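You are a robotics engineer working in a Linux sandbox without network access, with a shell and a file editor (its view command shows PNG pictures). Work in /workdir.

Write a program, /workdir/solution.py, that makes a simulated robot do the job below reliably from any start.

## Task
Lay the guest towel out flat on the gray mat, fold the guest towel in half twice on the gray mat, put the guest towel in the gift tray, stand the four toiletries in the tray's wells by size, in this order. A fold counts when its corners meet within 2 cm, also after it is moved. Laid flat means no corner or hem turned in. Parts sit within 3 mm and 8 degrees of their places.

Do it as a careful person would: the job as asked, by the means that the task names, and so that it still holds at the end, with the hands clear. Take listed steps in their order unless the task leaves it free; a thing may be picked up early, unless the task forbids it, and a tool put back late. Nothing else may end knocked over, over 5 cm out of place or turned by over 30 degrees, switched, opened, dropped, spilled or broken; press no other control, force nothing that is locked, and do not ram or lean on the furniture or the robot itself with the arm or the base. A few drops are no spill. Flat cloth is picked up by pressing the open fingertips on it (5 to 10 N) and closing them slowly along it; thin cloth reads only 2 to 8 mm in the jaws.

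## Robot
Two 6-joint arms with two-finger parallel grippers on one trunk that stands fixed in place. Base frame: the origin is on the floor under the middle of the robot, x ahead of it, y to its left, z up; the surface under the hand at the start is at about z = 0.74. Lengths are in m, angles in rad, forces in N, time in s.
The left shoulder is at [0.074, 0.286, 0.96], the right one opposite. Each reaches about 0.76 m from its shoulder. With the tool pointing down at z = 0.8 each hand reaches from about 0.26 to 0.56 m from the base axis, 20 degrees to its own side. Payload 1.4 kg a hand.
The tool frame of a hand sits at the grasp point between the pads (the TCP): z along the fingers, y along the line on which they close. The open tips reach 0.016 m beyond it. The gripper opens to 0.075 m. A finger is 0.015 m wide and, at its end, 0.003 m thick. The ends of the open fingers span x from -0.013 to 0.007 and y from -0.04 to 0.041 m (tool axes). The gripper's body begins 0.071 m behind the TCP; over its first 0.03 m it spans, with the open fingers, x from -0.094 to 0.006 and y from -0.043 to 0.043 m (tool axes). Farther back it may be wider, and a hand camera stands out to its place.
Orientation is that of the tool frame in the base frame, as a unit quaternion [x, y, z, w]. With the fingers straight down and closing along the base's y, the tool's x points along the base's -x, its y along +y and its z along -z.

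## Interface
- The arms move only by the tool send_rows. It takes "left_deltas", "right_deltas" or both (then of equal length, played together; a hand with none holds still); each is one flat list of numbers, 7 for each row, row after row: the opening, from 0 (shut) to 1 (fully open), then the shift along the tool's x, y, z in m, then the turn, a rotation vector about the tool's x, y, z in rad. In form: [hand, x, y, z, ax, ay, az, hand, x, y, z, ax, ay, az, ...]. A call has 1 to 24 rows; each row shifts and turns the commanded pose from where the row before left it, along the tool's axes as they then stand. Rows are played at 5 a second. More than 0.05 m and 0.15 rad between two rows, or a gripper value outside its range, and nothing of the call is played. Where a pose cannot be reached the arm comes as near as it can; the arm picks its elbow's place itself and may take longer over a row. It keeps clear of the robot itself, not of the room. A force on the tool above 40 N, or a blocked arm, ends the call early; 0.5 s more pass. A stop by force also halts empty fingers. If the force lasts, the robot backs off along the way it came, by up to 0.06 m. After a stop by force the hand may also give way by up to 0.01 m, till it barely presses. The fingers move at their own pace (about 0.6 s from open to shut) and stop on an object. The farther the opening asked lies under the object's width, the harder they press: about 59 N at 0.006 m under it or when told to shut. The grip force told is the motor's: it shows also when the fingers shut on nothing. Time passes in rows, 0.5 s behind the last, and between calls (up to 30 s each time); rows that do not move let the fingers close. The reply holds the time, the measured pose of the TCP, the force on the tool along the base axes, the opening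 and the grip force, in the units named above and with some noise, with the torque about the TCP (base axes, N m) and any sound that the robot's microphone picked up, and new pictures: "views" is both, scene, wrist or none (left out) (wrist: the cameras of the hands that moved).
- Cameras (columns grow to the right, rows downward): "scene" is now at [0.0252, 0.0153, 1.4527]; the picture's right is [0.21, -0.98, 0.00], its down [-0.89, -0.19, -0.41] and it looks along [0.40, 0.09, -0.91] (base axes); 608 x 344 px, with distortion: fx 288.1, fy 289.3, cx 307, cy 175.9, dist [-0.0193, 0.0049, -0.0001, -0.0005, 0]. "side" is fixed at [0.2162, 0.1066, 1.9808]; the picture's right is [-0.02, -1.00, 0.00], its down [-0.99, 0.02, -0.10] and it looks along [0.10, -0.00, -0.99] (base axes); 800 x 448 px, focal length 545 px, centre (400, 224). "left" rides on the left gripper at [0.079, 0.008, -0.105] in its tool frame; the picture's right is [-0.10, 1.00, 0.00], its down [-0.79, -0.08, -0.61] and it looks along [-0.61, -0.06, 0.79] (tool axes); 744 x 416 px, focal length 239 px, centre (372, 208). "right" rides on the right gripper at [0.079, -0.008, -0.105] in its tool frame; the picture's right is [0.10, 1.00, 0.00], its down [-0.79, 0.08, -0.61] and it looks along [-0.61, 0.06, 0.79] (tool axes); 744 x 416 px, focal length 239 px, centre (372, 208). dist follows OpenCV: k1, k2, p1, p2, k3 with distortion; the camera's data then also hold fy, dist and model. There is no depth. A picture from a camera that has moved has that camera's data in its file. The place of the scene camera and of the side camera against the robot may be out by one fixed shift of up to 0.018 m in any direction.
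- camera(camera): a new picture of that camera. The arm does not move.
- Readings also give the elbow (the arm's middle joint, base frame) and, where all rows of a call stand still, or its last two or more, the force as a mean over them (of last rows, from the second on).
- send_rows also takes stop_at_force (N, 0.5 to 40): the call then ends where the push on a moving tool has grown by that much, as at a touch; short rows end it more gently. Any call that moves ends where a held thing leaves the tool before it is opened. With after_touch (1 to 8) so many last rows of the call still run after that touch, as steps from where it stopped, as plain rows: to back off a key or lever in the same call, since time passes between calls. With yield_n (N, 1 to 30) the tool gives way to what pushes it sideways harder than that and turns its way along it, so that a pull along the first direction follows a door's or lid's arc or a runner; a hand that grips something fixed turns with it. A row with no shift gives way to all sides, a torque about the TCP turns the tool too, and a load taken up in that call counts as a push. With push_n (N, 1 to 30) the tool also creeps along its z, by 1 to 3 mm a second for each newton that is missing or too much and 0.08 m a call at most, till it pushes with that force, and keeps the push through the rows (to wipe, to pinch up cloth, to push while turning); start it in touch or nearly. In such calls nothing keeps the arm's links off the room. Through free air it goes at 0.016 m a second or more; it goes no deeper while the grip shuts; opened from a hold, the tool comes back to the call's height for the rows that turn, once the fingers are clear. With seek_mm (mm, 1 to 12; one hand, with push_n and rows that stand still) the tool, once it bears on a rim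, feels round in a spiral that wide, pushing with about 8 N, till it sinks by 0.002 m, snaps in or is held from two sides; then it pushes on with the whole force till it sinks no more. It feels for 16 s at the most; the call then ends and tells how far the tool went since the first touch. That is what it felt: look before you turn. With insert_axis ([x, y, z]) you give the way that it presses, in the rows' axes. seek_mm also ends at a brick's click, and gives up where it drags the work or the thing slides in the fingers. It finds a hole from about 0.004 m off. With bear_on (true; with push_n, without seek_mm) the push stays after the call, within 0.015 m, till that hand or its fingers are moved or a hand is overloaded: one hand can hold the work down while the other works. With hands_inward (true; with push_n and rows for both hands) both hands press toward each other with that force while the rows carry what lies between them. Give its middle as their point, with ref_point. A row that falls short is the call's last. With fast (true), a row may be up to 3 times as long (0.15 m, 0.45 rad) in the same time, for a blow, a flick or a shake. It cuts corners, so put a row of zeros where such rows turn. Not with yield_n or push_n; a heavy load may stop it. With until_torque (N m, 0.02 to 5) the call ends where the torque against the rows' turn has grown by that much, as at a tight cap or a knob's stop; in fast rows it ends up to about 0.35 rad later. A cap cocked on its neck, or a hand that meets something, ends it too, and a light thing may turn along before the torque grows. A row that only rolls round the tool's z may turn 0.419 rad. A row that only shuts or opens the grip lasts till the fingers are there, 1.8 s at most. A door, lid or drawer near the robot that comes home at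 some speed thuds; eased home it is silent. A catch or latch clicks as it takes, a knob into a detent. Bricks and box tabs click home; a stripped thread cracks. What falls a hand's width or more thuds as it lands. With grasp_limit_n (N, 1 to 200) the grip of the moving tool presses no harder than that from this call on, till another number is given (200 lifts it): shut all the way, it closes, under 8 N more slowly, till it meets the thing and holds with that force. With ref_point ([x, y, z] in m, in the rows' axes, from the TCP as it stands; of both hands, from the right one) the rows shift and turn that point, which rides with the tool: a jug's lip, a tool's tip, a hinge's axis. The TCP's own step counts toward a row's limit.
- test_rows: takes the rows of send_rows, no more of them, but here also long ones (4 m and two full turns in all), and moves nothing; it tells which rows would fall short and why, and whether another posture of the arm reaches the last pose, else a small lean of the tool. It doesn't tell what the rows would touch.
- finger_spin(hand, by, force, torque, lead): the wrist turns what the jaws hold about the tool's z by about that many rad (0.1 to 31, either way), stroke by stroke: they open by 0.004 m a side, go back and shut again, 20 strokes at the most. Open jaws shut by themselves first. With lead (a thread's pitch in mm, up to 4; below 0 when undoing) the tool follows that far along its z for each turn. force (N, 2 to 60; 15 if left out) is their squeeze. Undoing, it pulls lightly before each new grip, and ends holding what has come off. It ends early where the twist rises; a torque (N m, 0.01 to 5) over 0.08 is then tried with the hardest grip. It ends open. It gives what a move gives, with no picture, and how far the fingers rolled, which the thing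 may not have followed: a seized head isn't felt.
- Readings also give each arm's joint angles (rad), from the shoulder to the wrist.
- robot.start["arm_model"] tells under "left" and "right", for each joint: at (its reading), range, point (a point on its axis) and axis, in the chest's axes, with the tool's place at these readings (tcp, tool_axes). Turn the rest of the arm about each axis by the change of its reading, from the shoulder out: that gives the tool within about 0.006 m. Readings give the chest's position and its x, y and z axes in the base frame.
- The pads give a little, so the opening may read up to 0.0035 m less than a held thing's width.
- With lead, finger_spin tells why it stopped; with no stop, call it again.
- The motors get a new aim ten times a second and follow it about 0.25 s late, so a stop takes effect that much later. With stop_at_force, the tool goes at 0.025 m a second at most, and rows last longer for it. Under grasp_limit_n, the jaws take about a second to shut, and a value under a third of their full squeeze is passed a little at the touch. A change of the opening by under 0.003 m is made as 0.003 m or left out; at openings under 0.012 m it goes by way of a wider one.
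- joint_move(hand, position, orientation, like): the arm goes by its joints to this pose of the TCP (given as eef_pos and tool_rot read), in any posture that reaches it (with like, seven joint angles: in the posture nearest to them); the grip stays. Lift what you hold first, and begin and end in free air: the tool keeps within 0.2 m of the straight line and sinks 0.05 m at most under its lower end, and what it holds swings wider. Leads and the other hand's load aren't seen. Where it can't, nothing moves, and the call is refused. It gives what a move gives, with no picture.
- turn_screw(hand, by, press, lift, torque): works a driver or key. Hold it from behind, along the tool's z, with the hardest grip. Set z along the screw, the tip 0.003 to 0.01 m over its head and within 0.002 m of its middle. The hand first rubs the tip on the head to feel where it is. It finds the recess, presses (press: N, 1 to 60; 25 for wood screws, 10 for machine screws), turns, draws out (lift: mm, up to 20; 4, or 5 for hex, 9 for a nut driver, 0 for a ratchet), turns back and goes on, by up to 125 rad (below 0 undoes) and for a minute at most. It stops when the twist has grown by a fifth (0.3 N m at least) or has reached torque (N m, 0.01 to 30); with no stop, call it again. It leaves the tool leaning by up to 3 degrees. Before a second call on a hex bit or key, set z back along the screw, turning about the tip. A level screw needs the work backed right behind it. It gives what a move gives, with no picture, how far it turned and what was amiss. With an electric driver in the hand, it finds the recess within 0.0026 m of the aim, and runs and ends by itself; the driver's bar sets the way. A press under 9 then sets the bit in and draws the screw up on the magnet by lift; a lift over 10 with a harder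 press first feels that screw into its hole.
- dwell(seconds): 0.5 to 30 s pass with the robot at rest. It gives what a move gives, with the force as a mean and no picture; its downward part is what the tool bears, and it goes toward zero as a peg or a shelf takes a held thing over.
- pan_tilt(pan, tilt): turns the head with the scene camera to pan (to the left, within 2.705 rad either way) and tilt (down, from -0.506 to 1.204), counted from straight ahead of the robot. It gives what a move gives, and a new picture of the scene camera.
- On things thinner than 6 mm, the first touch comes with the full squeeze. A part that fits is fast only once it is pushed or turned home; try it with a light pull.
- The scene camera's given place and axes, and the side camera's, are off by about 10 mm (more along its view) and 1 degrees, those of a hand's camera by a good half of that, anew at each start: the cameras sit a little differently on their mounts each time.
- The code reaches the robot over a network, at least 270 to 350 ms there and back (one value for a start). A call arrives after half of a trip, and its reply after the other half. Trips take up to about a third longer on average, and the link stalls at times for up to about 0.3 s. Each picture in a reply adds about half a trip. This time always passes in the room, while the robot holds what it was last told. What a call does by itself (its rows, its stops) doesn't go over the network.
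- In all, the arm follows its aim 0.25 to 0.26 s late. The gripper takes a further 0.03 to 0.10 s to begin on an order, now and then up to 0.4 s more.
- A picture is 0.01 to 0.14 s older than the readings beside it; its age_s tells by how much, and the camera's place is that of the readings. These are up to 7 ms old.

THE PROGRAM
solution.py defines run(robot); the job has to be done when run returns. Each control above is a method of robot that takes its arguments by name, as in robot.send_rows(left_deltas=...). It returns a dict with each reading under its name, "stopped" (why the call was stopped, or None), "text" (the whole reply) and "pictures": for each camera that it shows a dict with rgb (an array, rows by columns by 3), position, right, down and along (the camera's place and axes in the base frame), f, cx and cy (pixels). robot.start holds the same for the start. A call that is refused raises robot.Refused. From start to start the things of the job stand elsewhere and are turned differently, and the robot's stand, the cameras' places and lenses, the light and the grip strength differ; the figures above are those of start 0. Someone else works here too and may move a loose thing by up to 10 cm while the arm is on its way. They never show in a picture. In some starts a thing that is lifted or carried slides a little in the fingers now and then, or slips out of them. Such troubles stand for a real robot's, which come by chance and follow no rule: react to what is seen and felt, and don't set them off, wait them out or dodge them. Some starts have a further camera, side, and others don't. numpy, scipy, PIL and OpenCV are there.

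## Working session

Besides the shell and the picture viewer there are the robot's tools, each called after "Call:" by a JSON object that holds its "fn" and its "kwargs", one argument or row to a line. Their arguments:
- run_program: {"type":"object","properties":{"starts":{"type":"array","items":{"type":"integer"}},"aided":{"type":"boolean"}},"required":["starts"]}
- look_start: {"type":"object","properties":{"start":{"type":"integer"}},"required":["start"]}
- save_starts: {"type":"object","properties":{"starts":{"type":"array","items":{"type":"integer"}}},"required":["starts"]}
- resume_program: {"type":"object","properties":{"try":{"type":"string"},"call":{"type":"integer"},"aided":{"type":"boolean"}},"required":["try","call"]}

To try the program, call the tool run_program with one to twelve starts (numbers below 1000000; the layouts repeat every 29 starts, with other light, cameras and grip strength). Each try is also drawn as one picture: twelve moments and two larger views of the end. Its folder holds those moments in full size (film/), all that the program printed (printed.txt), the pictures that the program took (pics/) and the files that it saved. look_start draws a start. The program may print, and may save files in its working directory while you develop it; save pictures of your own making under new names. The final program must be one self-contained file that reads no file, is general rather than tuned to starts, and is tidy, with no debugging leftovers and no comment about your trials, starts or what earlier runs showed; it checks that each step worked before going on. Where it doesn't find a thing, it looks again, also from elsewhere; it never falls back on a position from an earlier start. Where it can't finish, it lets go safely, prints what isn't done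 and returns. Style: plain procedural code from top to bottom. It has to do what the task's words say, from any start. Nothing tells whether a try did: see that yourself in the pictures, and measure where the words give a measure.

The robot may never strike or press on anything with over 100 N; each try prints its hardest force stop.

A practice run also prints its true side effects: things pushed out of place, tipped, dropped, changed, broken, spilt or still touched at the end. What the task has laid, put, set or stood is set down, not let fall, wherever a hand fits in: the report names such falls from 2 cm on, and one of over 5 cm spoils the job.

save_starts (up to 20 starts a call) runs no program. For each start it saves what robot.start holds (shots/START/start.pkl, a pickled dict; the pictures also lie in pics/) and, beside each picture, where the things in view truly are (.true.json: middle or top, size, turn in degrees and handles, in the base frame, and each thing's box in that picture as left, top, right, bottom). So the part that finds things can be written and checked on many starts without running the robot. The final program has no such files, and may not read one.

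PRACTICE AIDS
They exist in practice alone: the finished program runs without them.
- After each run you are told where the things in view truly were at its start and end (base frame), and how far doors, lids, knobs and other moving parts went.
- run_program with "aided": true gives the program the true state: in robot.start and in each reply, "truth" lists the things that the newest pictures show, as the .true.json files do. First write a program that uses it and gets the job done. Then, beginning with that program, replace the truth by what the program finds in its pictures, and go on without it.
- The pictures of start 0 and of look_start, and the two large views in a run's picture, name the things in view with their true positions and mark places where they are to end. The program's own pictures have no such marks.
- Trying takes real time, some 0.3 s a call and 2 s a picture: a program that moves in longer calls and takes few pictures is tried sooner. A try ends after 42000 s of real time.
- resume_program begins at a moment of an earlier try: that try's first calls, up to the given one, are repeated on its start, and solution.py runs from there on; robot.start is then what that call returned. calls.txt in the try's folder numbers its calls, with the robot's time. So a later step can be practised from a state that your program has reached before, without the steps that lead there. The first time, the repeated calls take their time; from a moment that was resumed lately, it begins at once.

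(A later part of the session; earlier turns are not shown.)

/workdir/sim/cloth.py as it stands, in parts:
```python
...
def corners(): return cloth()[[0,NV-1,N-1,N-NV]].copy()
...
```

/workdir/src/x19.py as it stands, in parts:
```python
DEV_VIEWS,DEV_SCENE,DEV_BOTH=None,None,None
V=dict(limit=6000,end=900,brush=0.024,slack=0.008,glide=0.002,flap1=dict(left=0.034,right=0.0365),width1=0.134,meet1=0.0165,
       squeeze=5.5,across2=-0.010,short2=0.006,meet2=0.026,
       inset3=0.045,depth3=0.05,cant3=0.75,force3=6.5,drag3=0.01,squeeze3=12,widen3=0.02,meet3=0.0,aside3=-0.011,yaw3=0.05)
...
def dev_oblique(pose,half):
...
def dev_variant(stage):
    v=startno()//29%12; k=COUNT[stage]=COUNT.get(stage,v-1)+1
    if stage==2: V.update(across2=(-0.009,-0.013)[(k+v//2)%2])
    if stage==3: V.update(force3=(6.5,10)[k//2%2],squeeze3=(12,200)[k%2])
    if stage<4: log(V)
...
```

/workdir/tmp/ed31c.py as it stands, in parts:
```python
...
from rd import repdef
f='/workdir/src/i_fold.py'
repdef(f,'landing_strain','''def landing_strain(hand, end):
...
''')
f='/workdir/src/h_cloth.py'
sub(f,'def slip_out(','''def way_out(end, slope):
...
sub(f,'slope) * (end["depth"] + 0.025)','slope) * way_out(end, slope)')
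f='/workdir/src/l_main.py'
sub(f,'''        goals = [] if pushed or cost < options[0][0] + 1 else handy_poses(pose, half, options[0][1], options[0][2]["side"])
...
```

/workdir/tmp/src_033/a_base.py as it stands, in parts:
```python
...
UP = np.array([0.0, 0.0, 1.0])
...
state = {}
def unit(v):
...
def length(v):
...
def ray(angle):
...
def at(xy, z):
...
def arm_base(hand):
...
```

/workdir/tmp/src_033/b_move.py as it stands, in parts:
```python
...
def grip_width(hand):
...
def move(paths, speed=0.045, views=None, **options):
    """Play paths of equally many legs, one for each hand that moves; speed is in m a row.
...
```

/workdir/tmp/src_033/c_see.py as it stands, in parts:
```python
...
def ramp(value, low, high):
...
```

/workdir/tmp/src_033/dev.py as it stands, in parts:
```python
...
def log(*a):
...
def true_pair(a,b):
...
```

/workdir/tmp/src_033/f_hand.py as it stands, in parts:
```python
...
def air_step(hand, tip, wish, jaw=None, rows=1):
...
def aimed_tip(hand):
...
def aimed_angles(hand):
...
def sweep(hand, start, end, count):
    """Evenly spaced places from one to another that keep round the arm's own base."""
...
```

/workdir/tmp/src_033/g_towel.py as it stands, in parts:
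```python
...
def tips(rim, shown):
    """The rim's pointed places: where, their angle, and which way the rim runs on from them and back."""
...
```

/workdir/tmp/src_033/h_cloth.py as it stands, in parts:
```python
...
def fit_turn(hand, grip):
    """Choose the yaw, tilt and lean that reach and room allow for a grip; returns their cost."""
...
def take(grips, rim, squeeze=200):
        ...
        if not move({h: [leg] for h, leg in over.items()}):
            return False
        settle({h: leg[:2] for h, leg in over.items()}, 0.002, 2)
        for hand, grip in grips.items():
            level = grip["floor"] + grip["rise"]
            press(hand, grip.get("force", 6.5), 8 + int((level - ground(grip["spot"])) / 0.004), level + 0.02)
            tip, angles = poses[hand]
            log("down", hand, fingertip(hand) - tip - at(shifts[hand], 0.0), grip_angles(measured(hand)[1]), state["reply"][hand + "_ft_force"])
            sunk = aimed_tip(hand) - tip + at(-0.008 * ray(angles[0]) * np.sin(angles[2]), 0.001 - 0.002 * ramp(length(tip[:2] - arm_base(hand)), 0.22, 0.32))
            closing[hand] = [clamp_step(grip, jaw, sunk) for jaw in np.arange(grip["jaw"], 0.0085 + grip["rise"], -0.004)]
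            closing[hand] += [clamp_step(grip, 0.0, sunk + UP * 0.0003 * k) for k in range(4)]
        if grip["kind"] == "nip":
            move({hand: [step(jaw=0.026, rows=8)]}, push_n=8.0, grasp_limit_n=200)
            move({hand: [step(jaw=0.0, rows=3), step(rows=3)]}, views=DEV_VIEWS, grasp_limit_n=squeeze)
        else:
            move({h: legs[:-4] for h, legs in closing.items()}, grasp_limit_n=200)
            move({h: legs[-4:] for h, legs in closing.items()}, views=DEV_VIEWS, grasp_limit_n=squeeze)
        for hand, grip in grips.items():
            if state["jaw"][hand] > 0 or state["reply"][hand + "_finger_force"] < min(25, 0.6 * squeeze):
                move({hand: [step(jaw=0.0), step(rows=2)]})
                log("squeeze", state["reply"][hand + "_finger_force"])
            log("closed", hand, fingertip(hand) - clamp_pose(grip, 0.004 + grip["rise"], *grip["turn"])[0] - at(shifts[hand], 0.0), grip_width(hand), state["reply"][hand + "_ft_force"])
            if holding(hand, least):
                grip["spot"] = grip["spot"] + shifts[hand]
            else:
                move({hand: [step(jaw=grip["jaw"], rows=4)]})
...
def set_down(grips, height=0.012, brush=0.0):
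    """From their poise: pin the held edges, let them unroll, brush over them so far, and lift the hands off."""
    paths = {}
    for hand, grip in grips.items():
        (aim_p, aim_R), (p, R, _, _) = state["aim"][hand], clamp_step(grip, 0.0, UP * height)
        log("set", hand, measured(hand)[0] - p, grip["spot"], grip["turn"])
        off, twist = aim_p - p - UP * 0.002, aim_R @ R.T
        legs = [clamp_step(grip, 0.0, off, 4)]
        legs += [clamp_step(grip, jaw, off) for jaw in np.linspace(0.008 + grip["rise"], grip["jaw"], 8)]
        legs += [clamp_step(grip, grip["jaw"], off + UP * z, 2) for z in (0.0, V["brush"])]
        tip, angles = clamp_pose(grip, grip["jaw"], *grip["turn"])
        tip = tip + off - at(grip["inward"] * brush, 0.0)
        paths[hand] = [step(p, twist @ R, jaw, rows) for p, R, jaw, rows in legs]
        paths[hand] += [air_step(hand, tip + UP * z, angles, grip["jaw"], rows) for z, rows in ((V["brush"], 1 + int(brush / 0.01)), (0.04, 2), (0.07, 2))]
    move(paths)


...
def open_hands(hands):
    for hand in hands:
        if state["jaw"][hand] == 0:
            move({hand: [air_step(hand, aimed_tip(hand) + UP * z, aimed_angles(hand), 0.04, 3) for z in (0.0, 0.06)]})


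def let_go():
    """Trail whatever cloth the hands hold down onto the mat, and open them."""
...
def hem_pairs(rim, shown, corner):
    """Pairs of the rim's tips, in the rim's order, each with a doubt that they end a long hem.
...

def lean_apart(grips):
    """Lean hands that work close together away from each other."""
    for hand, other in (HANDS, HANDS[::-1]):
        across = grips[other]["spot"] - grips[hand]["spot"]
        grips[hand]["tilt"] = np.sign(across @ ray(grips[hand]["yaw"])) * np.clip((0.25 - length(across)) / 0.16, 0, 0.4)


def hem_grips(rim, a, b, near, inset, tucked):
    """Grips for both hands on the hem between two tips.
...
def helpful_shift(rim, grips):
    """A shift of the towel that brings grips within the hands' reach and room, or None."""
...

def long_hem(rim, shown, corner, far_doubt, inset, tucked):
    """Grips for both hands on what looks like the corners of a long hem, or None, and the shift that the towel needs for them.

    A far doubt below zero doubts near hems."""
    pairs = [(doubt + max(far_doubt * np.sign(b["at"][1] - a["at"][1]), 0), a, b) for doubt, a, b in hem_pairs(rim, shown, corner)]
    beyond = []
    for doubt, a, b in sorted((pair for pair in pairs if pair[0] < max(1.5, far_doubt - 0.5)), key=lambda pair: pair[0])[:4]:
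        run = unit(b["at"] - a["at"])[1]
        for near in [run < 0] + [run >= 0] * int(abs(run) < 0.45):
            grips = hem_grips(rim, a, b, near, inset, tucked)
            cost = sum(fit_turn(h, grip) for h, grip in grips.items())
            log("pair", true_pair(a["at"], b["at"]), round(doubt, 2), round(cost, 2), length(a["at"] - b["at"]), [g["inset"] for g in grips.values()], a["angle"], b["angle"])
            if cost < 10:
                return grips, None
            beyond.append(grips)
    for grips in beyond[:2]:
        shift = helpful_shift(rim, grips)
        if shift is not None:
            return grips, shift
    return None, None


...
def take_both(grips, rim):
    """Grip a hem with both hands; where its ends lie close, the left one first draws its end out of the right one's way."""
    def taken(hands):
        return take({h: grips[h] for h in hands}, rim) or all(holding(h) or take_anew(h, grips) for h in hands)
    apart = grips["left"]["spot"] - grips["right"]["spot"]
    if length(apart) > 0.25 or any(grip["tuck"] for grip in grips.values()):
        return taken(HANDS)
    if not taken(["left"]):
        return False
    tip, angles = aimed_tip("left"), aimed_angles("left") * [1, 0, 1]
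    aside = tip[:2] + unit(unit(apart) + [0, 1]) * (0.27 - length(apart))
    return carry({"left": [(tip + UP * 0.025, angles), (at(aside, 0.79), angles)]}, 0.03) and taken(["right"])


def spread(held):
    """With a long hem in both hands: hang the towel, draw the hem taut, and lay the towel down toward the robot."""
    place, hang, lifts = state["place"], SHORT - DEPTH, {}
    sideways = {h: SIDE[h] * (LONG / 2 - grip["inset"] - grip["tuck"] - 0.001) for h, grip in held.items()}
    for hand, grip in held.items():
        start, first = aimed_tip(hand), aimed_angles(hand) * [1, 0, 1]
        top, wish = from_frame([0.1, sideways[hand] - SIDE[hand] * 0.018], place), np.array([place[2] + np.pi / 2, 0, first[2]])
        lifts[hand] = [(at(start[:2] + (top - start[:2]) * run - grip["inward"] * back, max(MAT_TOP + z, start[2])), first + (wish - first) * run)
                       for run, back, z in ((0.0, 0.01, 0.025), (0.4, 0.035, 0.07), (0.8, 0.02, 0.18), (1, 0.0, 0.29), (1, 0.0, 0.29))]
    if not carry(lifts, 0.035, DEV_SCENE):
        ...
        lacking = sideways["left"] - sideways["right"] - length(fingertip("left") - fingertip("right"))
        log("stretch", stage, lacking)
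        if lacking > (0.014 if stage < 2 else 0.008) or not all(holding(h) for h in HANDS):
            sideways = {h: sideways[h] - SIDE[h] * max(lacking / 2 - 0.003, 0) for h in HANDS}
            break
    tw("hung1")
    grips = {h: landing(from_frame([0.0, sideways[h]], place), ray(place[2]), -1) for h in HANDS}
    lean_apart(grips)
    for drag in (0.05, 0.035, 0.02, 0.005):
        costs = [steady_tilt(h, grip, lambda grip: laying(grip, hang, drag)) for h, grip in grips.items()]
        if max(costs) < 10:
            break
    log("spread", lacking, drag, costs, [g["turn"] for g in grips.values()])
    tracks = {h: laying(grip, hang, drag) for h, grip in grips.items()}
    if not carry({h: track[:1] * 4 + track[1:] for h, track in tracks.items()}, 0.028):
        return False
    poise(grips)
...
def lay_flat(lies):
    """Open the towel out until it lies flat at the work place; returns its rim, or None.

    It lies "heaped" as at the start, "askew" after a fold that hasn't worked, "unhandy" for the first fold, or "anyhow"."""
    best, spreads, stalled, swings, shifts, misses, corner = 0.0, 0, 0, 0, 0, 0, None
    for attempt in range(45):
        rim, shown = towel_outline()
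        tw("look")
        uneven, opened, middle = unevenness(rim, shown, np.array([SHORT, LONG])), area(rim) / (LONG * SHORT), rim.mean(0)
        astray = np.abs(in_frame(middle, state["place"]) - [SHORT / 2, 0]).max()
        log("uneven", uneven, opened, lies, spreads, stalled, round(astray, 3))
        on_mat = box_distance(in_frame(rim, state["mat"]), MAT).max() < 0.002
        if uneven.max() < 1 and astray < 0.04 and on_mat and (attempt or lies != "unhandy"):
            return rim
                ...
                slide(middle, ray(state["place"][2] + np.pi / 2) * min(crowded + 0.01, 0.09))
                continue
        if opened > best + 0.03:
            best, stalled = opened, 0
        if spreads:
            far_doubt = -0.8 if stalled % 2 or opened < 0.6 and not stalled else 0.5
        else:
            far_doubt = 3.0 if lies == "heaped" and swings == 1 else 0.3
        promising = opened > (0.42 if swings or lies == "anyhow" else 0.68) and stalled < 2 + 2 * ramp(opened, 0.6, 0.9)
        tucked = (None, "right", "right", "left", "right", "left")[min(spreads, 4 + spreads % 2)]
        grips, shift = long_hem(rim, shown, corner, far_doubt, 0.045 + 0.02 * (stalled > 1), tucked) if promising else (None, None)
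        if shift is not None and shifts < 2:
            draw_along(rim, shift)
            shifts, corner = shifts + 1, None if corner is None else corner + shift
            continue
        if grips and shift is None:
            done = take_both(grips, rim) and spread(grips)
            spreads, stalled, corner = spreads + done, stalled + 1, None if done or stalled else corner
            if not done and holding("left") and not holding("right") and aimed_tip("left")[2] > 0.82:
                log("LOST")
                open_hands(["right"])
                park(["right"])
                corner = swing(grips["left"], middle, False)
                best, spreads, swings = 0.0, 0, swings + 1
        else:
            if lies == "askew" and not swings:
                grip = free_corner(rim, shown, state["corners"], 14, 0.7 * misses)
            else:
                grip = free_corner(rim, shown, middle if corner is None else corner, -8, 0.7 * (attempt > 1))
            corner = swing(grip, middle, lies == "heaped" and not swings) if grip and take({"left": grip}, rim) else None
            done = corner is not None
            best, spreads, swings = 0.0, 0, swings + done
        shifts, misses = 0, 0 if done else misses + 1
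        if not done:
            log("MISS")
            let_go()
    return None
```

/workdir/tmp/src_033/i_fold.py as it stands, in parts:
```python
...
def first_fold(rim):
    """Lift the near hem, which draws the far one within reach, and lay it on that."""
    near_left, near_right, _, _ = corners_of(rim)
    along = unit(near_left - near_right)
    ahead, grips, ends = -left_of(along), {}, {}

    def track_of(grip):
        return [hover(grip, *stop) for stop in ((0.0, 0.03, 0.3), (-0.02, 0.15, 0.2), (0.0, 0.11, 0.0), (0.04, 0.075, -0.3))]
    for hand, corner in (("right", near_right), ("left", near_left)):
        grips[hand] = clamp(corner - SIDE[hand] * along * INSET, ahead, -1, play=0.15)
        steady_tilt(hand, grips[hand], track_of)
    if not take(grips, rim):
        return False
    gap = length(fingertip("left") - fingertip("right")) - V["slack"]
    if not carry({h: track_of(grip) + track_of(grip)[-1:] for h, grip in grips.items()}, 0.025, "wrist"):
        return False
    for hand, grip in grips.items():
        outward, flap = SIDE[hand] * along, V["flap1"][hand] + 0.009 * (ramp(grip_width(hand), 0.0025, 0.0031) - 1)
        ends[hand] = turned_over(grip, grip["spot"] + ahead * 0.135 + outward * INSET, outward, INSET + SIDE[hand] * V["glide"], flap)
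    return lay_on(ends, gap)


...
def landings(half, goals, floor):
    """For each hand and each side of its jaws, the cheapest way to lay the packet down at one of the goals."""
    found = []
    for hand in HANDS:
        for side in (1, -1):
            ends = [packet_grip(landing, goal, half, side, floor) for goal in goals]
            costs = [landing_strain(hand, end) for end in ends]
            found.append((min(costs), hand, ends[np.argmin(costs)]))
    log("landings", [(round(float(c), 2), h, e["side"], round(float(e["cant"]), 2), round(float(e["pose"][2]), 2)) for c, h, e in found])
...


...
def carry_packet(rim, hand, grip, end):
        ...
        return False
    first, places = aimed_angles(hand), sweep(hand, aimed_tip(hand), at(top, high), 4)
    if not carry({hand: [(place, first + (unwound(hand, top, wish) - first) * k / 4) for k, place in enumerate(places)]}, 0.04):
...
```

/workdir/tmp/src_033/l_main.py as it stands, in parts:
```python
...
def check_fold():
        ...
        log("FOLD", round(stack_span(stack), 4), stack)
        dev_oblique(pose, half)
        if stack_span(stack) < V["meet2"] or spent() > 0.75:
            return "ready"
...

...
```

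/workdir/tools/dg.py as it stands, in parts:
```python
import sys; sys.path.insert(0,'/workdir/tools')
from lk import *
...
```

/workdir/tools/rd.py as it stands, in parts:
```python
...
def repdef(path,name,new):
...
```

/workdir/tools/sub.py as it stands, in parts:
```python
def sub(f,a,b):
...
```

```bash
cd /workdir; cat tools/sub.py tools/rd.py; cat > tmp/e34.py <<'EOF'
import sys; sys.path.insert(0,'/workdir/tools')
from sub import sub
from rd import repdef
H='/workdir/src/h_cloth.py'; F='/workdir/src/i_fold.py'; M='/workdir/src/l_main.py'
sub(H,'''        off, twist = aim_p - p - UP * 0.002, aim_R @ R.T
''','''        off, twist = aim_p - p + UP * (0.001 * max(state["reply"][hand + "_ft_force"][2] - 18, 0) - 0.002), aim_R @ R.T
''')
sub(H,'''        if state["jaw"][hand] == 0:
            move({hand: [air_step(hand, aimed_tip(hand) + UP * z''','''        if state["jaw"][hand] < 0.025:
            move({hand: [air_step(hand, aimed_tip(hand) + UP * z''')
sub(H,'''            move({h: legs[:-4] for h, legs in closing.items()}, grasp_limit_n=200)
            move({h: legs[-4:] for h, legs in closing.items()}, views=DEV_VIEWS, grasp_limit_n=squeeze)
''','''            for part, limit in ((slice(-4), 200), (slice(-4, None), squeeze)):
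                move({h: legs[part] for h, legs in closing.items()}, grasp_limit_n=limit)
                if grip["layers"] > 2 and "force" in (state["reply"]["stopped"] or ""):
                    return False
''')
sub(H,'''            sunk = aimed_tip(hand) - tip + at(-0.008 * ray(angles[0]) * np.sin(angles[2]), 0.001 - 0.002 * ramp(length(tip[:2] - arm_base(hand)), 0.22, 0.32))
''','''            ease = 0.001 - 0.002 * ramp(length(tip[:2] - arm_base(hand)), 0.22, 0.32) + 0.0015 * (state["reply"][hand + "_ft_force"][2] > 18)
            sunk = aimed_tip(hand) - tip + at(-0.008 * ray(angles[0]) * np.sin(angles[2]), ease)
''')
sub(H,'''def lean_apart(grips):''','''def diagonals(rim, shown, corner):
    """Like hem_pairs, for the ends of a towel that has been trailed out by a corner. Spread by these, it shows its other corners."""
    ends = sorted(tips(rim, shown), key=lambda tip: length(tip["at"] - corner))
    if len(ends) < 2 or length(ends[0]["at"] - corner) > 0.07 or length(ends[0]["at"] - ends[-1]["at"]) < 0.345:
        return []
    return [(-0.4 * ramp(length(a["at"] - b["at"]), 0.36, 0.41), a, b) for a, b in ((ends[0], ends[-1]), (ends[-1], ends[0]))]


def lean_apart(grips):''')
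repdef(H,'long_hem','''def long_hem(rim, pairs, far_doubt, inset, tucked):
    """Grips for both hands on the least doubtful pair of tips, or None, and the shift that the towel needs for them.

    A far doubt below zero doubts near hems."""
    pairs = [(doubt + max(far_doubt * np.sign(b["at"][1] - a["at"][1]), 0), a, b) for doubt, a, b in pairs]
    beyond = []
    for doubt, a, b in sorted((pair for pair in pairs if pair[0] < max(1.5, far_doubt - 0.5)), key=lambda pair: pair[0])[:4]:
        run = unit(b["at"] - a["at"])[1]
        for near in [run < 0] + [run >= 0] * int(abs(run) < 0.45):
            grips = hem_grips(rim, a, b, near, inset, tucked)
            cost = sum(fit_turn(h, grip) for h, grip in grips.items())
            log("pair", true_pair(a["at"], b["at"]), round(doubt, 2), round(cost, 2), length(a["at"] - b["at"]), [g["inset"] for g in grips.values()], a["angle"], b["angle"])
            if cost < 11.2:
                return grips, None
            beyond.append(grips)
    for grips in beyond[:2]:
        shift = helpful_shift(rim, grips)
        if shift is not None:
            return grips, shift
    return None, None
''')
sub(H,'''    aside = tip[:2] + unit(unit(apart) + [0, 1]) * (0.27 - length(apart))
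''','''    aside = np.maximum(tip[:2] + unit(unit(apart) + [0, 1]) * (0.27 - length(apart)), [min(tip[0], state["place"][0]), -1])
''')
sub(H,'''def spread(held):
    """With a long hem in both hands: hang the towel, draw the hem taut, and lay the towel down toward the robot."""''',
'''def spread(held, slack):
    """With a long hem in both hands: hang the towel, draw the hem taut, and lay the towel down toward the robot.

    Laid slack, it keeps its far hem within reach."""''')
sub(H,'''    for drag in (0.05, 0.035, 0.02, 0.005):''','''    for drag in (-0.07,) if slack else (0.05, 0.035, 0.02, 0.005):''')
sub(H,'''    best, spreads, stalled, swings, shifts, misses, corner = 0.0, 0, 0, 0, 0, 0, None
''','''    best, spreads, stalled, swings, shifts, misses, corner, slack = 0.0, 0, 0, 0, 0, 0, None, False
''')
sub(H,'''        promising = opened > (0.42 if swings or lies == "anyhow" else 0.68) and stalled < 2 + 2 * ramp(opened, 0.6, 0.9)
''','''        pairs = hem_pairs(rim, shown, corner)
        if corner is not None and (lies != "heaped" or swings > 1):
            pairs = [(doubt + 20 * max(0.3 - length(a["at"] - b["at"]), 0), a, b) for doubt, a, b in pairs] + diagonals(rim, shown, corner)
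        promising = opened > (0.31 if swings or lies == "anyhow" else 0.68) and stalled < 1 + 3 * ramp(best, 0.5, 0.9)
''')
sub(H,'''long_hem(rim, shown, corner, far_doubt, 0.045''','''long_hem(rim, pairs, far_doubt, 0.045''')
sub(H,'''            done = take_both(grips, rim) and spread(grips)
            spreads, stalled, corner = spreads + done, stalled + 1, None if done or stalled else corner
''','''            slack = not slack and stalled % 2 == 1 and opened > 0.7 and all(grip["side"] < 0 and not grip["tuck"] for grip in grips.values())
            log("slack", slack)
            done = take_both(grips, rim) and spread(grips, slack)
            spreads, stalled, corner = spreads + done, stalled + (not (slack and done)), None if done or stalled else corner
''')
sub(H,'''        if not done:
            log("MISS")
            let_go()
''','''        if not done: log("MISS")
        let_go()
''')
sub(F,'''ramp(grip_width(hand), 0.0025, 0.0031)''','''ramp(grip_width(hand), 0.0025, 0.0029)''')
sub(F,'''            found.append((min(costs), hand, ends[np.argmin(costs)]))''','''            found.append((min(costs) + 0.8 * (side < 0), hand, ends[np.argmin(costs)]))''')
sub(F,'''    first, places = aimed_angles(hand), sweep(''','''    log("hanging", grip_width(hand))
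    first, places = aimed_angles(hand), sweep(''')
sub(M,'''        dev_oblique(pose, half)
''','')
sub(M,'''    dev_oblique(pose, half)
''','')
EOF
python tmp/e34.py; sed -n '/^def lay_flat/,$p' src/h_cloth.py
```

```text
def sub(f,a,b):
    s=open(f).read(); assert s.count(a)==1,(f,a,s.count(a)); open(f,'w').write(s.replace(a,b))
import re
def repdef(path,name,new):
    s=open(path).read(); m=re.search(r'^def '+name+r'\(.*?(?=^\n\n(?:def |# -)|\Z)',s,re.S|re.M); assert m,name
    open(path,'w').write(s[:m.start()]+new.strip('\n')+'\n'*bool(new.strip())+s[m.end():] if new.strip() else s[:m.start()]+s[m.end():].lstrip('\n'))
def lay_flat(lies):
    """Open the towel out until it lies flat at the work place; returns its rim, or None.

    It lies "heaped" as at the start, "askew" after a fold that hasn't worked, "unhandy" for the first fold, or "anyhow"."""
    best, spreads, stalled, swings, shifts, misses, corner, slack = 0.0, 0, 0, 0, 0, 0, None, False
    for attempt in range(45):
        rim, shown = towel_outline()
        tw("look")
        uneven, opened, middle = unevenness(rim, shown, np.array([SHORT, LONG])), area(rim) / (LONG * SHORT), rim.mean(0)
        astray = np.abs(in_frame(middle, state["place"]) - [SHORT / 2, 0]).max()
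        log("uneven", uneven, opened, lies, spreads, stalled, round(astray, 3))
        on_mat = box_distance(in_frame(rim, state["mat"]), MAT).max() < 0.002
        if uneven.max() < 1 and astray < 0.04 and on_mat and (attempt or lies != "unhandy"):
            return rim
        if spent() > 1:
            break
        if misses > 2 or (room_around(rim) < -0.005).mean() > 0.35:
            fetch(rim)
            let_go()
            lies, misses, corner = "anyhow", 0, None
            continue
        if lies == "heaped" and not attempt:
            anchor = anchor_for(middle)[:2]
            crowded = max(0.3 - length(anchor - middle), 0) + max(0.055 - room_around(anchor), 0)
            if crowded > 0.02:
                slide(middle, ray(state["place"][2] + np.pi / 2) * min(crowded + 0.01, 0.09))
                continue
        if opened > best + 0.03:
            best, stalled = opened, 0
        if spreads:
            far_doubt = -0.8 if stalled % 2 or opened < 0.6 and not stalled else 0.5
        else:
            far_doubt = 3.0 if lies == "heaped" and swings == 1 else 0.3
        pairs = hem_pairs(rim, shown, corner)
        if corner is not None and (lies != "heaped" or swings > 1):
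            pairs = [(doubt + 20 * max(0.3 - length(a["at"] - b["at"]), 0), a, b) for doubt, a, b in pairs] + diagonals(rim, shown, corner)
        promising = opened > (0.31 if swings or lies == "anyhow" else 0.68) and stalled < 1 + 3 * ramp(best, 0.5, 0.9)
        tucked = (None, "right", "right", "left", "right", "left")[min(spreads, 4 + spreads % 2)]
        grips, shift = long_hem(rim, pairs, far_doubt, 0.045 + 0.02 * (stalled > 1), tucked) if promising else (None, None)
        if shift is not None and shifts < 2:
            draw_along(rim, shift)
            shifts, corner = shifts + 1, None if corner is None else corner + shift
            continue
        if grips and shift is None:
            slack = not slack and stalled % 2 == 1 and opened > 0.7 and all(grip["side"] < 0 and not grip["tuck"] for grip in grips.values())
            log("slack", slack)
            done = take_both(grips, rim) and spread(grips, slack)
            spreads, stalled, corner = spreads + done, stalled + (not (slack and done)), None if done or stalled else corner
            if not done and holding("left") and not holding("right") and aimed_tip("left")[2] > 0.82:
                log("LOST")
                open_hands(["right"])
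                park(["right"])
                corner = swing(grips["left"], middle, False)
                best, spreads, swings = 0.0, 0, swings + 1
        else:
            if lies == "askew" and not swings:
                grip = free_corner(rim, shown, state["corners"], 14, 0.7 * misses)
            else:
                grip = free_corner(rim, shown, middle if corner is None else corner, -8, 0.7 * (attempt > 1))
            corner = swing(grip, middle, lies == "heaped" and not swings) if grip and take({"left": grip}, rim) else None
            done = corner is not None
            best, spreads, swings = 0.0, 0, swings + done
        shifts, misses = 0, 0 if done else misses + 1
        if not done: log("MISS")
        let_go()
    return None
```

```bash
cd /workdir; sed -i 's/stalled % 2 or opened < 0.6 and not stalled/stalled % 2 or opened < 0.66 and not stalled/' src/h_cloth.py
python - <<'EOF'
import re
s=open('/workdir/src/x19.py').read()
s=s.replace("end=900","end=1250").replace("glide=0.002,flap1=dict(left=0.034,right=0.0365)","glide=-0.002,flap1=dict(left=0.037,right=0.0365)").replace("short2=0.006","short2=0.007")
s=re.sub(r"def dev_oblique.*?(?=def dev_variant)","",s,flags=re.S)
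s=s.replace("    if stage==2: V.update(across2=(-0.009,-0.013)[(k+v//2)%2])\n","    if stage==1: V.update(slack=(0.008,0.004)[(k+v//2)%2])\n").replace("V.update(force3=(6.5,10)[k//2%2],squeeze3=(12,200)[k%2])","V.update(squeeze3=(12,8)[k%2])")
open('/workdir/src/x20.py','w').write(s)
print([3828+29*v+l for v,l in enumerate([21,23,24,26,28,0,3,10,13,15,20,25])])
EOF
tools/build.sh a_base b_move c_see d_survey e_tray f_hand g_towel h_cloth i_fold j_things k_wells l_main dev x20; python tools/undef.py; time PAT='STATE|ERROR|plan|call' python tools/fake.py 3161 3165 | cut -c1-200 | head -30; mkdir -p tmp/src_034; cp -r src/*.py tmp/src_034/
```

```text
[3849, 3880, 3910, 3941, 3972, 3973, 4005, 4041, 4073, 4104, 4138, 4172]
2695 solution.py
undefined {'trouble'} unused {'__getattr__', 'rec', 'next_job', 'note', '__init__', 'restore'}
Not done: the towel isn't folded and in the tray, and the toiletries aren't in their wells
3161 ok sim 1278 calls 429 real 21
[122] STATE halved
[181] STATE folded
[188] STATE ready
[192] plan 0.65 0.6
[224] STATE in the tray
[268] STATE askew
[1278] STATE anyhow
Not done: the towel isn't folded and in the tray, and the toiletries aren't in their wells
3165 ok sim 1255 calls 420 real 22
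[122] STATE halved
[180] STATE folded
[187] STATE ready
[190] plan 12.64 0.16
[207] plan 1.13 0.15
[240] STATE in the tray
[278] STATE askew
[1255] STATE anyhow
real	0m43.022s
user	0m44.108s
sys	0m0.355s
```

Call:
{"fn": "run_program", "kwargs": {
  "starts": [3849,3880,3910,3941,3972,3973,4005,4041,4073,4104,4138,4172],
  "aided": true
}}

```text
start 3849: the program ran to its end; ended at 1255 s after 489 calls; force stops 1, the hardest at 40 N; side effects: none; picture: runs/034_start3849/film.png
truly, at the start (base frame, m): guest towel middle [0.493, 0.432, 0.761], its own corners [[0.453, 0.538, 0.743], [0.425, 0.381, 0.743], [0.394, 0.329, 0.743], [0.507, 0.526, 0.787]], 31% lying open; gray mat top [0.471, 0.24, 0.74], turned -90.0 degrees; gift tray top [0.525, 0.072, 0.755], turned -103.0 degrees; gift tray middle [0.517, 0.037, 0.762], turned -103.0 degrees; hand cream pot middle [0.408, -0.212, 0.77], turned 109.0 degrees; rose oil vial middle [0.333, -0.168, 0.785], turned -90.0 degrees; bath salts tube middle [0.333, 0.038, 0.779], turned -90.0 degrees; balm stick middle [0.333, -0.11, 0.783], turned -90.0 degrees; black prep board middle [0.461, -0.06, 0.745], turned -90.0 degrees
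truly, at the end (base frame, m): guest towel middle [0.401, 0.346, 0.752], its own corners [[0.266, 0.327, 0.747], [0.327, 0.15, 0.754], [0.334, 0.489, 0.745], [0.425, 0.452, 0.743]], 50% lying open; gray mat top [0.471, 0.24, 0.74], turned -90.0 degrees; gift tray top [0.525, 0.072, 0.755], turned -103.0 degrees; gift tray middle [0.517, 0.037, 0.762], turned -103.0 degrees; hand cream pot middle [0.408, -0.212, 0.77], turned 109.0 degrees; rose oil vial middle [0.333, -0.168, 0.785], turned -90.0 degrees; bath salts tube middle [0.333, 0.038, 0.779], turned -90.0 degrees; balm stick middle [0.333, -0.11, 0.783], turned -90.0 degrees
Not done: the towel isn't folded and in the tray, and the toiletries aren't in their wells

start 3880: the program ran to its end; ended at 1293 s after 497 calls; force stops 0; side effects: none; picture: runs/034_start3880/film.png
truly, at the start (base frame, m): guest towel middle [0.393, 0.432, 0.761], its own corners [[0.353, 0.538, 0.743], [0.325, 0.381, 0.743], [0.294, 0.329, 0.743], [0.407, 0.526, 0.787]], 31% lying open; gray mat top [0.371, 0.24, 0.74], turned -90.0 degrees; gift tray top [0.401, -0.024, 0.755], turned -90.0 degrees; gift tray middle [0.401, -0.06, 0.762], turned -90.0 degrees; hand cream pot middle [0.233, -0.042, 0.774], turned -90.0 degrees; rose oil vial middle [0.233, -0.168, 0.785], turned -90.0 degrees; bath salts tube middle [0.233, 0.038, 0.779], turned -90.0 degrees; balm stick middle [0.247, -0.125, 0.783], turned -118.0 degrees; black prep board middle [0.361, -0.06, 0.745], turned -90.0 degrees
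truly, at the end (base frame, m): guest towel middle [0.354, 0.318, 0.747], its own corners [[0.411, 0.489, 0.749], [0.406, 0.504, 0.743], [0.419, 0.134, 0.743], [0.428, 0.145, 0.756]], 51% lying open; gray mat top [0.371, 0.24, 0.74], turned -90.0 degrees; gift tray top [0.401, -0.024, 0.755], turned -90.0 degrees; gift tray middle [0.401, -0.06, 0.762], turned -90.0 degrees; hand cream pot middle [0.233, -0.042, 0.774], turned -90.0 degrees; rose oil vial middle [0.233, -0.168, 0.785], turned -90.0 degrees; bath salts tube middle [0.233, 0.038, 0.779], turned -90.0 degrees; balm stick middle [0.247, -0.125, 0.783], turned -118.0 degrees
Not done: the towel isn't folded and in the tray, and the toiletries aren't in their wells

start 3910: the program ran to its end; ended at 1278 s after 486 calls; force stops 1, the hardest at 40 N; side effects: none; picture: runs/034_start3910/film.png
truly, at the start (base frame, m): guest towel middle [0.443, 0.532, 0.761], its own corners [[0.403, 0.638, 0.743], [0.375, 0.482, 0.743], [0.344, 0.429, 0.743], [0.457, 0.626, 0.787]], 31% lying open; gray mat top [0.421, 0.34, 0.74], turned -90.0 degrees; gift tray top [0.446, 0.089, 0.755], turned -90.0 degrees; gift tray middle [0.447, 0.053, 0.762], turned -90.0 degrees; hand cream pot middle [0.278, 0.07, 0.774], turned -90.0 degrees; rose oil vial middle [0.279, -0.056, 0.785], turned -90.0 degrees; bath salts tube middle [0.278, 0.15, 0.779], turned -90.0 degrees; balm stick middle [0.296, -0.015, 0.783], turned 106.0 degrees; black prep board middle [0.407, 0.052, 0.745], turned -90.0 degrees
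truly, at the end (base frame, m): guest towel middle [0.334, 0.414, 0.752], its own corners [[0.3, 0.584, 0.75], [0.294, 0.599, 0.743], [0.314, 0.238, 0.76], [0.337, 0.219, 0.77]], 42% lying open; gray mat top [0.421, 0.34, 0.74], turned -90.0 degrees; gift tray top [0.446, 0.089, 0.755], turned -90.0 degrees; gift tray middle [0.447, 0.053, 0.762], turned -90.0 degrees; hand cream pot middle [0.278, 0.07, 0.774], turned -90.0 degrees; rose oil vial middle [0.279, -0.056, 0.785], turned -90.0 degrees; bath salts tube middle [0.278, 0.15, 0.779], turned -90.0 degrees; balm stick middle [0.296, -0.015, 0.783], turned 106.0 degrees
Not done: the towel isn't folded and in the tray, and the toiletries aren't in their wells

start 3941: the program ran to its end; ended at 1278 s after 496 calls; force stops 0; side effects: none; picture: runs/034_start3941/film.png
truly, at the start (base frame, m): guest towel middle [0.443, 0.432, 0.761], its own corners [[0.403, 0.538, 0.743], [0.375, 0.381, 0.743], [0.344, 0.329, 0.743], [0.457, 0.526, 0.787]], 31% lying open; gray mat top [0.421, 0.24, 0.74], turned -90.0 degrees; gift tray top [0.451, -0.024, 0.755], turned -90.0 degrees; gift tray middle [0.451, -0.06, 0.762], turned -90.0 degrees; hand cream pot middle [0.283, -0.042, 0.774], turned -90.0 degrees; rose oil vial middle [0.283, -0.168, 0.785], turned -90.0 degrees; bath salts tube middle [0.299, 0.071, 0.779], turned 93.0 degrees; balm stick middle [0.283, -0.11, 0.783], turned -90.0 degrees; black prep board middle [0.411, -0.06, 0.745], turned -90.0 degrees
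truly, at the end (base frame, m): guest towel middle [0.345, 0.306, 0.756], its own corners [[0.405, 0.203, 0.743], [0.405, 0.205, 0.757], [0.442, 0.358, 0.744], [0.4, 0.219, 0.743]], 28% lying open; gray mat top [0.421, 0.24, 0.74], turned -90.0 degrees; gift tray top [0.451, -0.024, 0.755], turned -90.0 degrees; gift tray middle [0.451, -0.06, 0.762], turned -90.0 degrees; hand cream pot middle [0.283, -0.042, 0.774], turned -90.0 degrees; rose oil vial middle [0.283, -0.168, 0.785], turned -90.0 degrees; bath salts tube middle [0.299, 0.071, 0.779], turned 93.0 degrees; balm stick middle [0.283, -0.11, 0.783], turned -90.0 degrees
Not done: the towel isn't folded and in the tray, and the toiletries aren't in their wells

start 3972: the program ran to its end; ended at 1285 s after 485 calls; force stops 1, the hardest at 40 N; side effects: none; picture: runs/034_start3972/film.png
truly, at the start (base frame, m): guest towel middle [0.393, 0.432, 0.761], its own corners [[0.353, 0.538, 0.743], [0.325, 0.381, 0.743], [0.294, 0.329, 0.743], [0.407, 0.526, 0.787]], 31% lying open; gray mat top [0.371, 0.24, 0.74], turned -90.0 degrees; gift tray top [0.486, 0.023, 0.755], turned 168.0 degrees; gift tray middle [0.451, 0.03, 0.762], turned 168.0 degrees; hand cream pot middle [0.315, -0.155, 0.774], turned 160.0 degrees; rose oil vial middle [0.384, -0.167, 0.785], turned 0.0 degrees; bath salts tube middle [0.248, 0.047, 0.779], turned -146.0 degrees; balm stick middle [0.246, -0.167, 0.783], turned -176.0 degrees; black prep board middle [0.369, -0.043, 0.745], turned -92.0 degrees
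truly, at the end (base frame, m): guest towel middle [0.322, 0.441, 0.75], its own corners [[0.29, 0.541, 0.743], [0.431, 0.621, 0.743], [0.326, 0.375, 0.743], [0.27, 0.229, 0.755]], 46% lying open; gray mat top [0.371, 0.24, 0.74], turned -90.0 degrees; gift tray top [0.493, 0.022, 0.755], turned 166.0 degrees; gift tray middle [0.458, 0.03, 0.762], turned 166.0 degrees; hand cream pot middle [0.315, -0.155, 0.774], turned 160.0 degrees; rose oil vial middle [0.384, -0.167, 0.785], turned 0.0 degrees; bath salts tube middle [0.248, 0.047, 0.779], turned -146.0 degrees; balm stick middle [0.246, -0.167, 0.783], turned -176.0 degrees
Not done: the towel isn't folded and in the tray, and the toiletries aren't in their wells

start 3973: the program ran to its end; ended at 1263 s after 479 calls; force stops 0; side effects: none; picture: runs/034_start3973/film.png
truly, at the start (base frame, m): guest towel middle [0.393, 0.382, 0.761], its own corners [[0.353, 0.488, 0.743], [0.325, 0.331, 0.743], [0.294, 0.279, 0.743], [0.407, 0.476, 0.787]], 31% lying open; gray mat top [0.371, 0.19, 0.74], turned -90.0 degrees; gift tray top [0.401, -0.074, 0.755], turned -90.0 degrees; gift tray middle [0.401, -0.11, 0.762], turned -90.0 degrees; hand cream pot middle [0.233, -0.092, 0.774], turned -90.0 degrees; rose oil vial middle [0.233, -0.218, 0.785], turned -90.0 degrees; bath salts tube middle [0.244, -0.005, 0.779], turned 74.0 degrees; balm stick middle [0.233, -0.16, 0.783], turned -90.0 degrees; black prep board middle [0.361, -0.11, 0.745], turned -90.0 degrees
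truly, at the end (base frame, m): guest towel middle [0.339, 0.293, 0.754], its own corners [[0.404, 0.224, 0.749], [0.408, 0.222, 0.743], [0.402, 0.21, 0.765], [0.4, 0.206, 0.748]], 27% lying open; gray mat top [0.371, 0.19, 0.74], turned -90.0 degrees; gift tray top [0.401, -0.074, 0.755], turned -90.0 degrees; gift tray middle [0.401, -0.11, 0.762], turned -90.0 degrees; hand cream pot middle [0.233, -0.092, 0.774], turned -90.0 degrees; rose oil vial middle [0.233, -0.218, 0.785], turned -90.0 degrees; bath salts tube middle [0.244, -0.005, 0.779], turned 74.0 degrees; balm stick middle [0.233, -0.16, 0.783], turned -90.0 degrees; black prep board middle [0.361, -0.11, 0.745], turned -90.0 degrees
Not done: the towel isn't folded and in the tray, and the toiletries aren't in their wells

start 4005: the program ran to its end; ended at 1267 s after 486 calls; force stops 0; side effects: none; picture: runs/034_start4005/film.png
truly, at the start (base frame, m): guest towel middle [0.443, 0.432, 0.761], its own corners [[0.403, 0.538, 0.743], [0.375, 0.382, 0.743], [0.344, 0.329, 0.743], [0.457, 0.526, 0.787]], 31% lying open; gray mat top [0.421, 0.24, 0.74], turned -90.0 degrees; gift tray top [0.452, -0.006, 0.755], turned -87.0 degrees; gift tray middle [0.454, -0.042, 0.762], turned -87.0 degrees; hand cream pot middle [0.285, -0.033, 0.774], turned -87.0 degrees; rose oil vial middle [0.292, -0.159, 0.785], turned -87.0 degrees; bath salts tube middle [0.281, 0.047, 0.779], turned -87.0 degrees; balm stick middle [0.298, -0.115, 0.783], turned 85.0 degrees; black prep board middle [0.414, -0.044, 0.745], turned -87.0 degrees
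truly, at the end (base frame, m): guest towel middle [0.348, 0.317, 0.749], its own corners [[0.506, 0.433, 0.744], [0.265, 0.514, 0.743], [0.262, 0.148, 0.744], [0.27, 0.169, 0.785]], 66% lying open; gray mat top [0.421, 0.24, 0.74], turned -90.0 degrees; gift tray top [0.452, -0.006, 0.755], turned -87.0 degrees; gift tray middle [0.454, -0.042, 0.762], turned -87.0 degrees; hand cream pot middle [0.285, -0.033, 0.774], turned -87.0 degrees; rose oil vial middle [0.292, -0.159, 0.785], turned -87.0 degrees; bath salts tube middle [0.281, 0.047, 0.779], turned -87.0 degrees; balm stick middle [0.298, -0.115, 0.783], turned 85.0 degrees
Not done: the towel isn't folded and in the tray, and the toiletries aren't in their wells

start 4041: the program ran to its end; ended at 1287 s after 494 calls; force stops 0; side effects: none; picture: runs/034_start4041/film.png
truly, at the start (base frame, m): guest towel middle [0.393, 0.432, 0.761], its own corners [[0.353, 0.538, 0.743], [0.325, 0.381, 0.743], [0.294, 0.329, 0.743], [0.407, 0.526, 0.787]], 31% lying open; gray mat top [0.371, 0.24, 0.74], turned -90.0 degrees; gift tray top [0.505, 0.069, 0.755], turned 178.0 degrees; gift tray middle [0.469, 0.071, 0.762], turned 178.0 degrees; hand cream pot middle [0.255, 0.001, 0.774], turned -89.0 degrees; rose oil vial middle [0.258, -0.125, 0.785], turned -89.0 degrees; bath salts tube middle [0.358, -0.121, 0.779], turned 92.0 degrees; balm stick middle [0.284, 0.064, 0.783], turned 167.0 degrees; black prep board middle [0.383, -0.014, 0.745], turned -89.0 degrees
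truly, at the end (base frame, m): guest towel middle [0.346, 0.409, 0.752], its own corners [[0.287, 0.21, 0.745], [0.405, 0.401, 0.767], [0.342, 0.602, 0.743], [0.274, 0.533, 0.743]], 41% lying open; gray mat top [0.371, 0.24, 0.74], turned -90.0 degrees; gift tray top [0.505, 0.069, 0.755], turned 178.0 degrees; gift tray middle [0.469, 0.071, 0.762], turned 178.0 degrees; hand cream pot middle [0.255, 0.001, 0.774], turned -89.0 degrees; rose oil vial middle [0.258, -0.125, 0.785], turned -89.0 degrees; bath salts tube middle [0.358, -0.121, 0.779], turned 92.0 degrees; balm stick middle [0.284, 0.064, 0.783], turned 167.0 degrees
Not done: the towel isn't folded and in the tray, and the toiletries aren't in their wells

start 4073: the program ran to its end; ended at 1271 s after 502 calls; force stops 0; side effects: none; picture: runs/034_start4073/film.png
truly, at the start (base frame, m): guest towel middle [0.393, 0.432, 0.761], its own corners [[0.353, 0.538, 0.743], [0.325, 0.381, 0.743], [0.294, 0.329, 0.743], [0.407, 0.526, 0.787]], 31% lying open; gray mat top [0.371, 0.24, 0.74], turned -90.0 degrees; gift tray top [0.401, -0.024, 0.755], turned -90.0 degrees; gift tray middle [0.401, -0.06, 0.762], turned -90.0 degrees; hand cream pot middle [0.233, -0.042, 0.774], turned -90.0 degrees; rose oil vial middle [0.241, -0.23, 0.754], turned -1.0 degrees; bath salts tube middle [0.233, 0.038, 0.779], turned -90.0 degrees; balm stick middle [0.243, -0.102, 0.783], turned 125.0 degrees; black prep board middle [0.361, -0.06, 0.745], turned -90.0 degrees
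truly, at the end (base frame, m): guest towel middle [0.296, 0.33, 0.75], its own corners [[0.267, 0.45, 0.743], [0.275, 0.555, 0.747], [0.348, 0.227, 0.743], [0.252, 0.123, 0.744]], 48% lying open; gray mat top [0.371, 0.24, 0.74], turned -90.0 degrees; gift tray top [0.401, -0.024, 0.755], turned -90.0 degrees; gift tray middle [0.401, -0.06, 0.762], turned -90.0 degrees; hand cream pot middle [0.233, -0.042, 0.774], turned -90.0 degrees; rose oil vial middle [0.241, -0.23, 0.754], turned -1.0 degrees; bath salts tube middle [0.233, 0.038, 0.779], turned -90.0 degrees; balm stick middle [0.243, -0.102, 0.783], turned 125.0 degrees
Not done: the towel isn't folded and in the tray, and the toiletries aren't in their wells

start 4104: the program ran to its end; ended at 1280 s after 497 calls; force stops 0; side effects: none; picture: runs/034_start4104/film.png
truly, at the start (base frame, m): guest towel middle [0.493, 0.532, 0.761], its own corners [[0.453, 0.638, 0.743], [0.425, 0.481, 0.743], [0.394, 0.429, 0.743], [0.507, 0.626, 0.787]], 31% lying open; gray mat top [0.471, 0.34, 0.74], turned -90.0 degrees; gift tray top [0.501, 0.076, 0.755], turned -90.0 degrees; gift tray middle [0.501, 0.04, 0.762], turned -90.0 degrees; hand cream pot middle [0.333, 0.058, 0.774], turned -90.0 degrees; rose oil vial middle [0.333, -0.068, 0.785], turned -90.0 degrees; bath salts tube middle [0.333, 0.138, 0.779], turned -90.0 degrees; balm stick middle [0.335, -0.02, 0.783], turned 11.0 degrees; black prep board middle [0.461, 0.04, 0.745], turned -90.0 degrees
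truly, at the end (base frame, m): guest towel middle [0.361, 0.41, 0.752], its own corners [[0.236, 0.383, 0.74], [0.294, 0.204, 0.757], [0.321, 0.569, 0.744], [0.492, 0.526, 0.746]], 48% lying open; gray mat top [0.471, 0.34, 0.74], turned -90.0 degrees; gift tray top [0.501, 0.076, 0.755], turned -90.0 degrees; gift tray middle [0.501, 0.04, 0.762], turned -90.0 degrees; hand cream pot middle [0.333, 0.058, 0.774], turned -90.0 degrees; rose oil vial middle [0.333, -0.068, 0.785], turned -90.0 degrees; bath salts tube middle [0.333, 0.138, 0.779], turned -90.0 degrees; balm stick middle [0.335, -0.02, 0.783], turned 11.0 degrees
Not done: the towel isn't folded and in the tray, and the toiletries aren't in their wells

start 4138: the program ran to its end; ended at 1308 s after 512 calls; force stops 1, the hardest at 44 N; side effects: none; picture: runs/034_start4138/film.png
truly, at the start (base frame, m): guest towel middle [0.493, 0.432, 0.761], its own corners [[0.453, 0.538, 0.743], [0.425, 0.381, 0.743], [0.394, 0.329, 0.743], [0.507, 0.526, 0.787]], 31% lying open; gray mat top [0.471, 0.24, 0.74], turned -90.0 degrees; gift tray top [0.501, -0.024, 0.755], turned -90.0 degrees; gift tray middle [0.501, -0.06, 0.762], turned -90.0 degrees; hand cream pot middle [0.333, -0.042, 0.774], turned -90.0 degrees; rose oil vial middle [0.332, -0.244, 0.754], turned -1.0 degrees; bath salts tube middle [0.333, 0.038, 0.779], turned -90.0 degrees; balm stick middle [0.333, -0.11, 0.783], turned -90.0 degrees; black prep board middle [0.461, -0.06, 0.745], turned -90.0 degrees
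truly, at the end (base frame, m): guest towel middle [0.374, 0.29, 0.753], its own corners [[0.434, 0.224, 0.774], [0.438, 0.204, 0.763], [0.437, 0.208, 0.75], [0.439, 0.2, 0.744]], 27% lying open; gray mat top [0.471, 0.24, 0.74], turned -90.0 degrees; gift tray top [0.501, -0.024, 0.755], turned -90.0 degrees; gift tray middle [0.501, -0.06, 0.762], turned -90.0 degrees; hand cream pot middle [0.333, -0.042, 0.774], turned -90.0 degrees; rose oil vial middle [0.332, -0.244, 0.754], turned -1.0 degrees; bath salts tube middle [0.333, 0.038, 0.779], turned -90.0 degrees; balm stick middle [0.333, -0.11, 0.783], turned -90.0 degrees
Not done: the towel isn't folded and in the tray, and the toiletries aren't in their wells

start 4172: the program ran to its end; ended at 1281 s after 488 calls; force stops 0; side effects: none; picture: runs/034_start4172/film.png
truly, at the start (base frame, m): guest towel middle [0.393, 0.432, 0.761], its own corners [[0.353, 0.538, 0.743], [0.325, 0.381, 0.743], [0.294, 0.329, 0.743], [0.407, 0.526, 0.787]], 31% lying open; gray mat top [0.371, 0.24, 0.74], turned -90.0 degrees; gift tray top [0.487, 0.047, 0.755], turned -155.0 degrees; gift tray middle [0.454, 0.032, 0.762], turned -155.0 degrees; hand cream pot middle [0.233, -0.042, 0.774], turned -90.0 degrees; rose oil vial middle [0.335, -0.23, 0.755], turned 2.0 degrees; bath salts tube middle [0.233, 0.038, 0.779], turned -90.0 degrees; balm stick middle [0.289, -0.234, 0.751], turned -1.0 degrees; black prep board middle [0.361, -0.06, 0.745], turned -90.0 degrees
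truly, at the end (base frame, m): guest towel middle [0.309, 0.435, 0.749], its own corners [[0.248, 0.214, 0.753], [0.449, 0.356, 0.749], [0.267, 0.655, 0.767], [0.26, 0.491, 0.743]], 52% lying open; gray mat top [0.371, 0.24, 0.74], turned -90.0 degrees; gift tray top [0.487, 0.047, 0.755], turned -155.0 degrees; gift tray middle [0.454, 0.032, 0.762], turned -155.0 degrees; hand cream pot middle [0.233, -0.042, 0.774], turned -90.0 degrees; rose oil vial middle [0.335, -0.23, 0.755], turned 2.0 degrees; bath salts tube middle [0.233, 0.038, 0.779], turned -90.0 degrees; balm stick middle [0.289, -0.234, 0.751], turned -1.0 degrees
Not done: the towel isn't folded and in the tray, and the toiletries aren't in their wells
```

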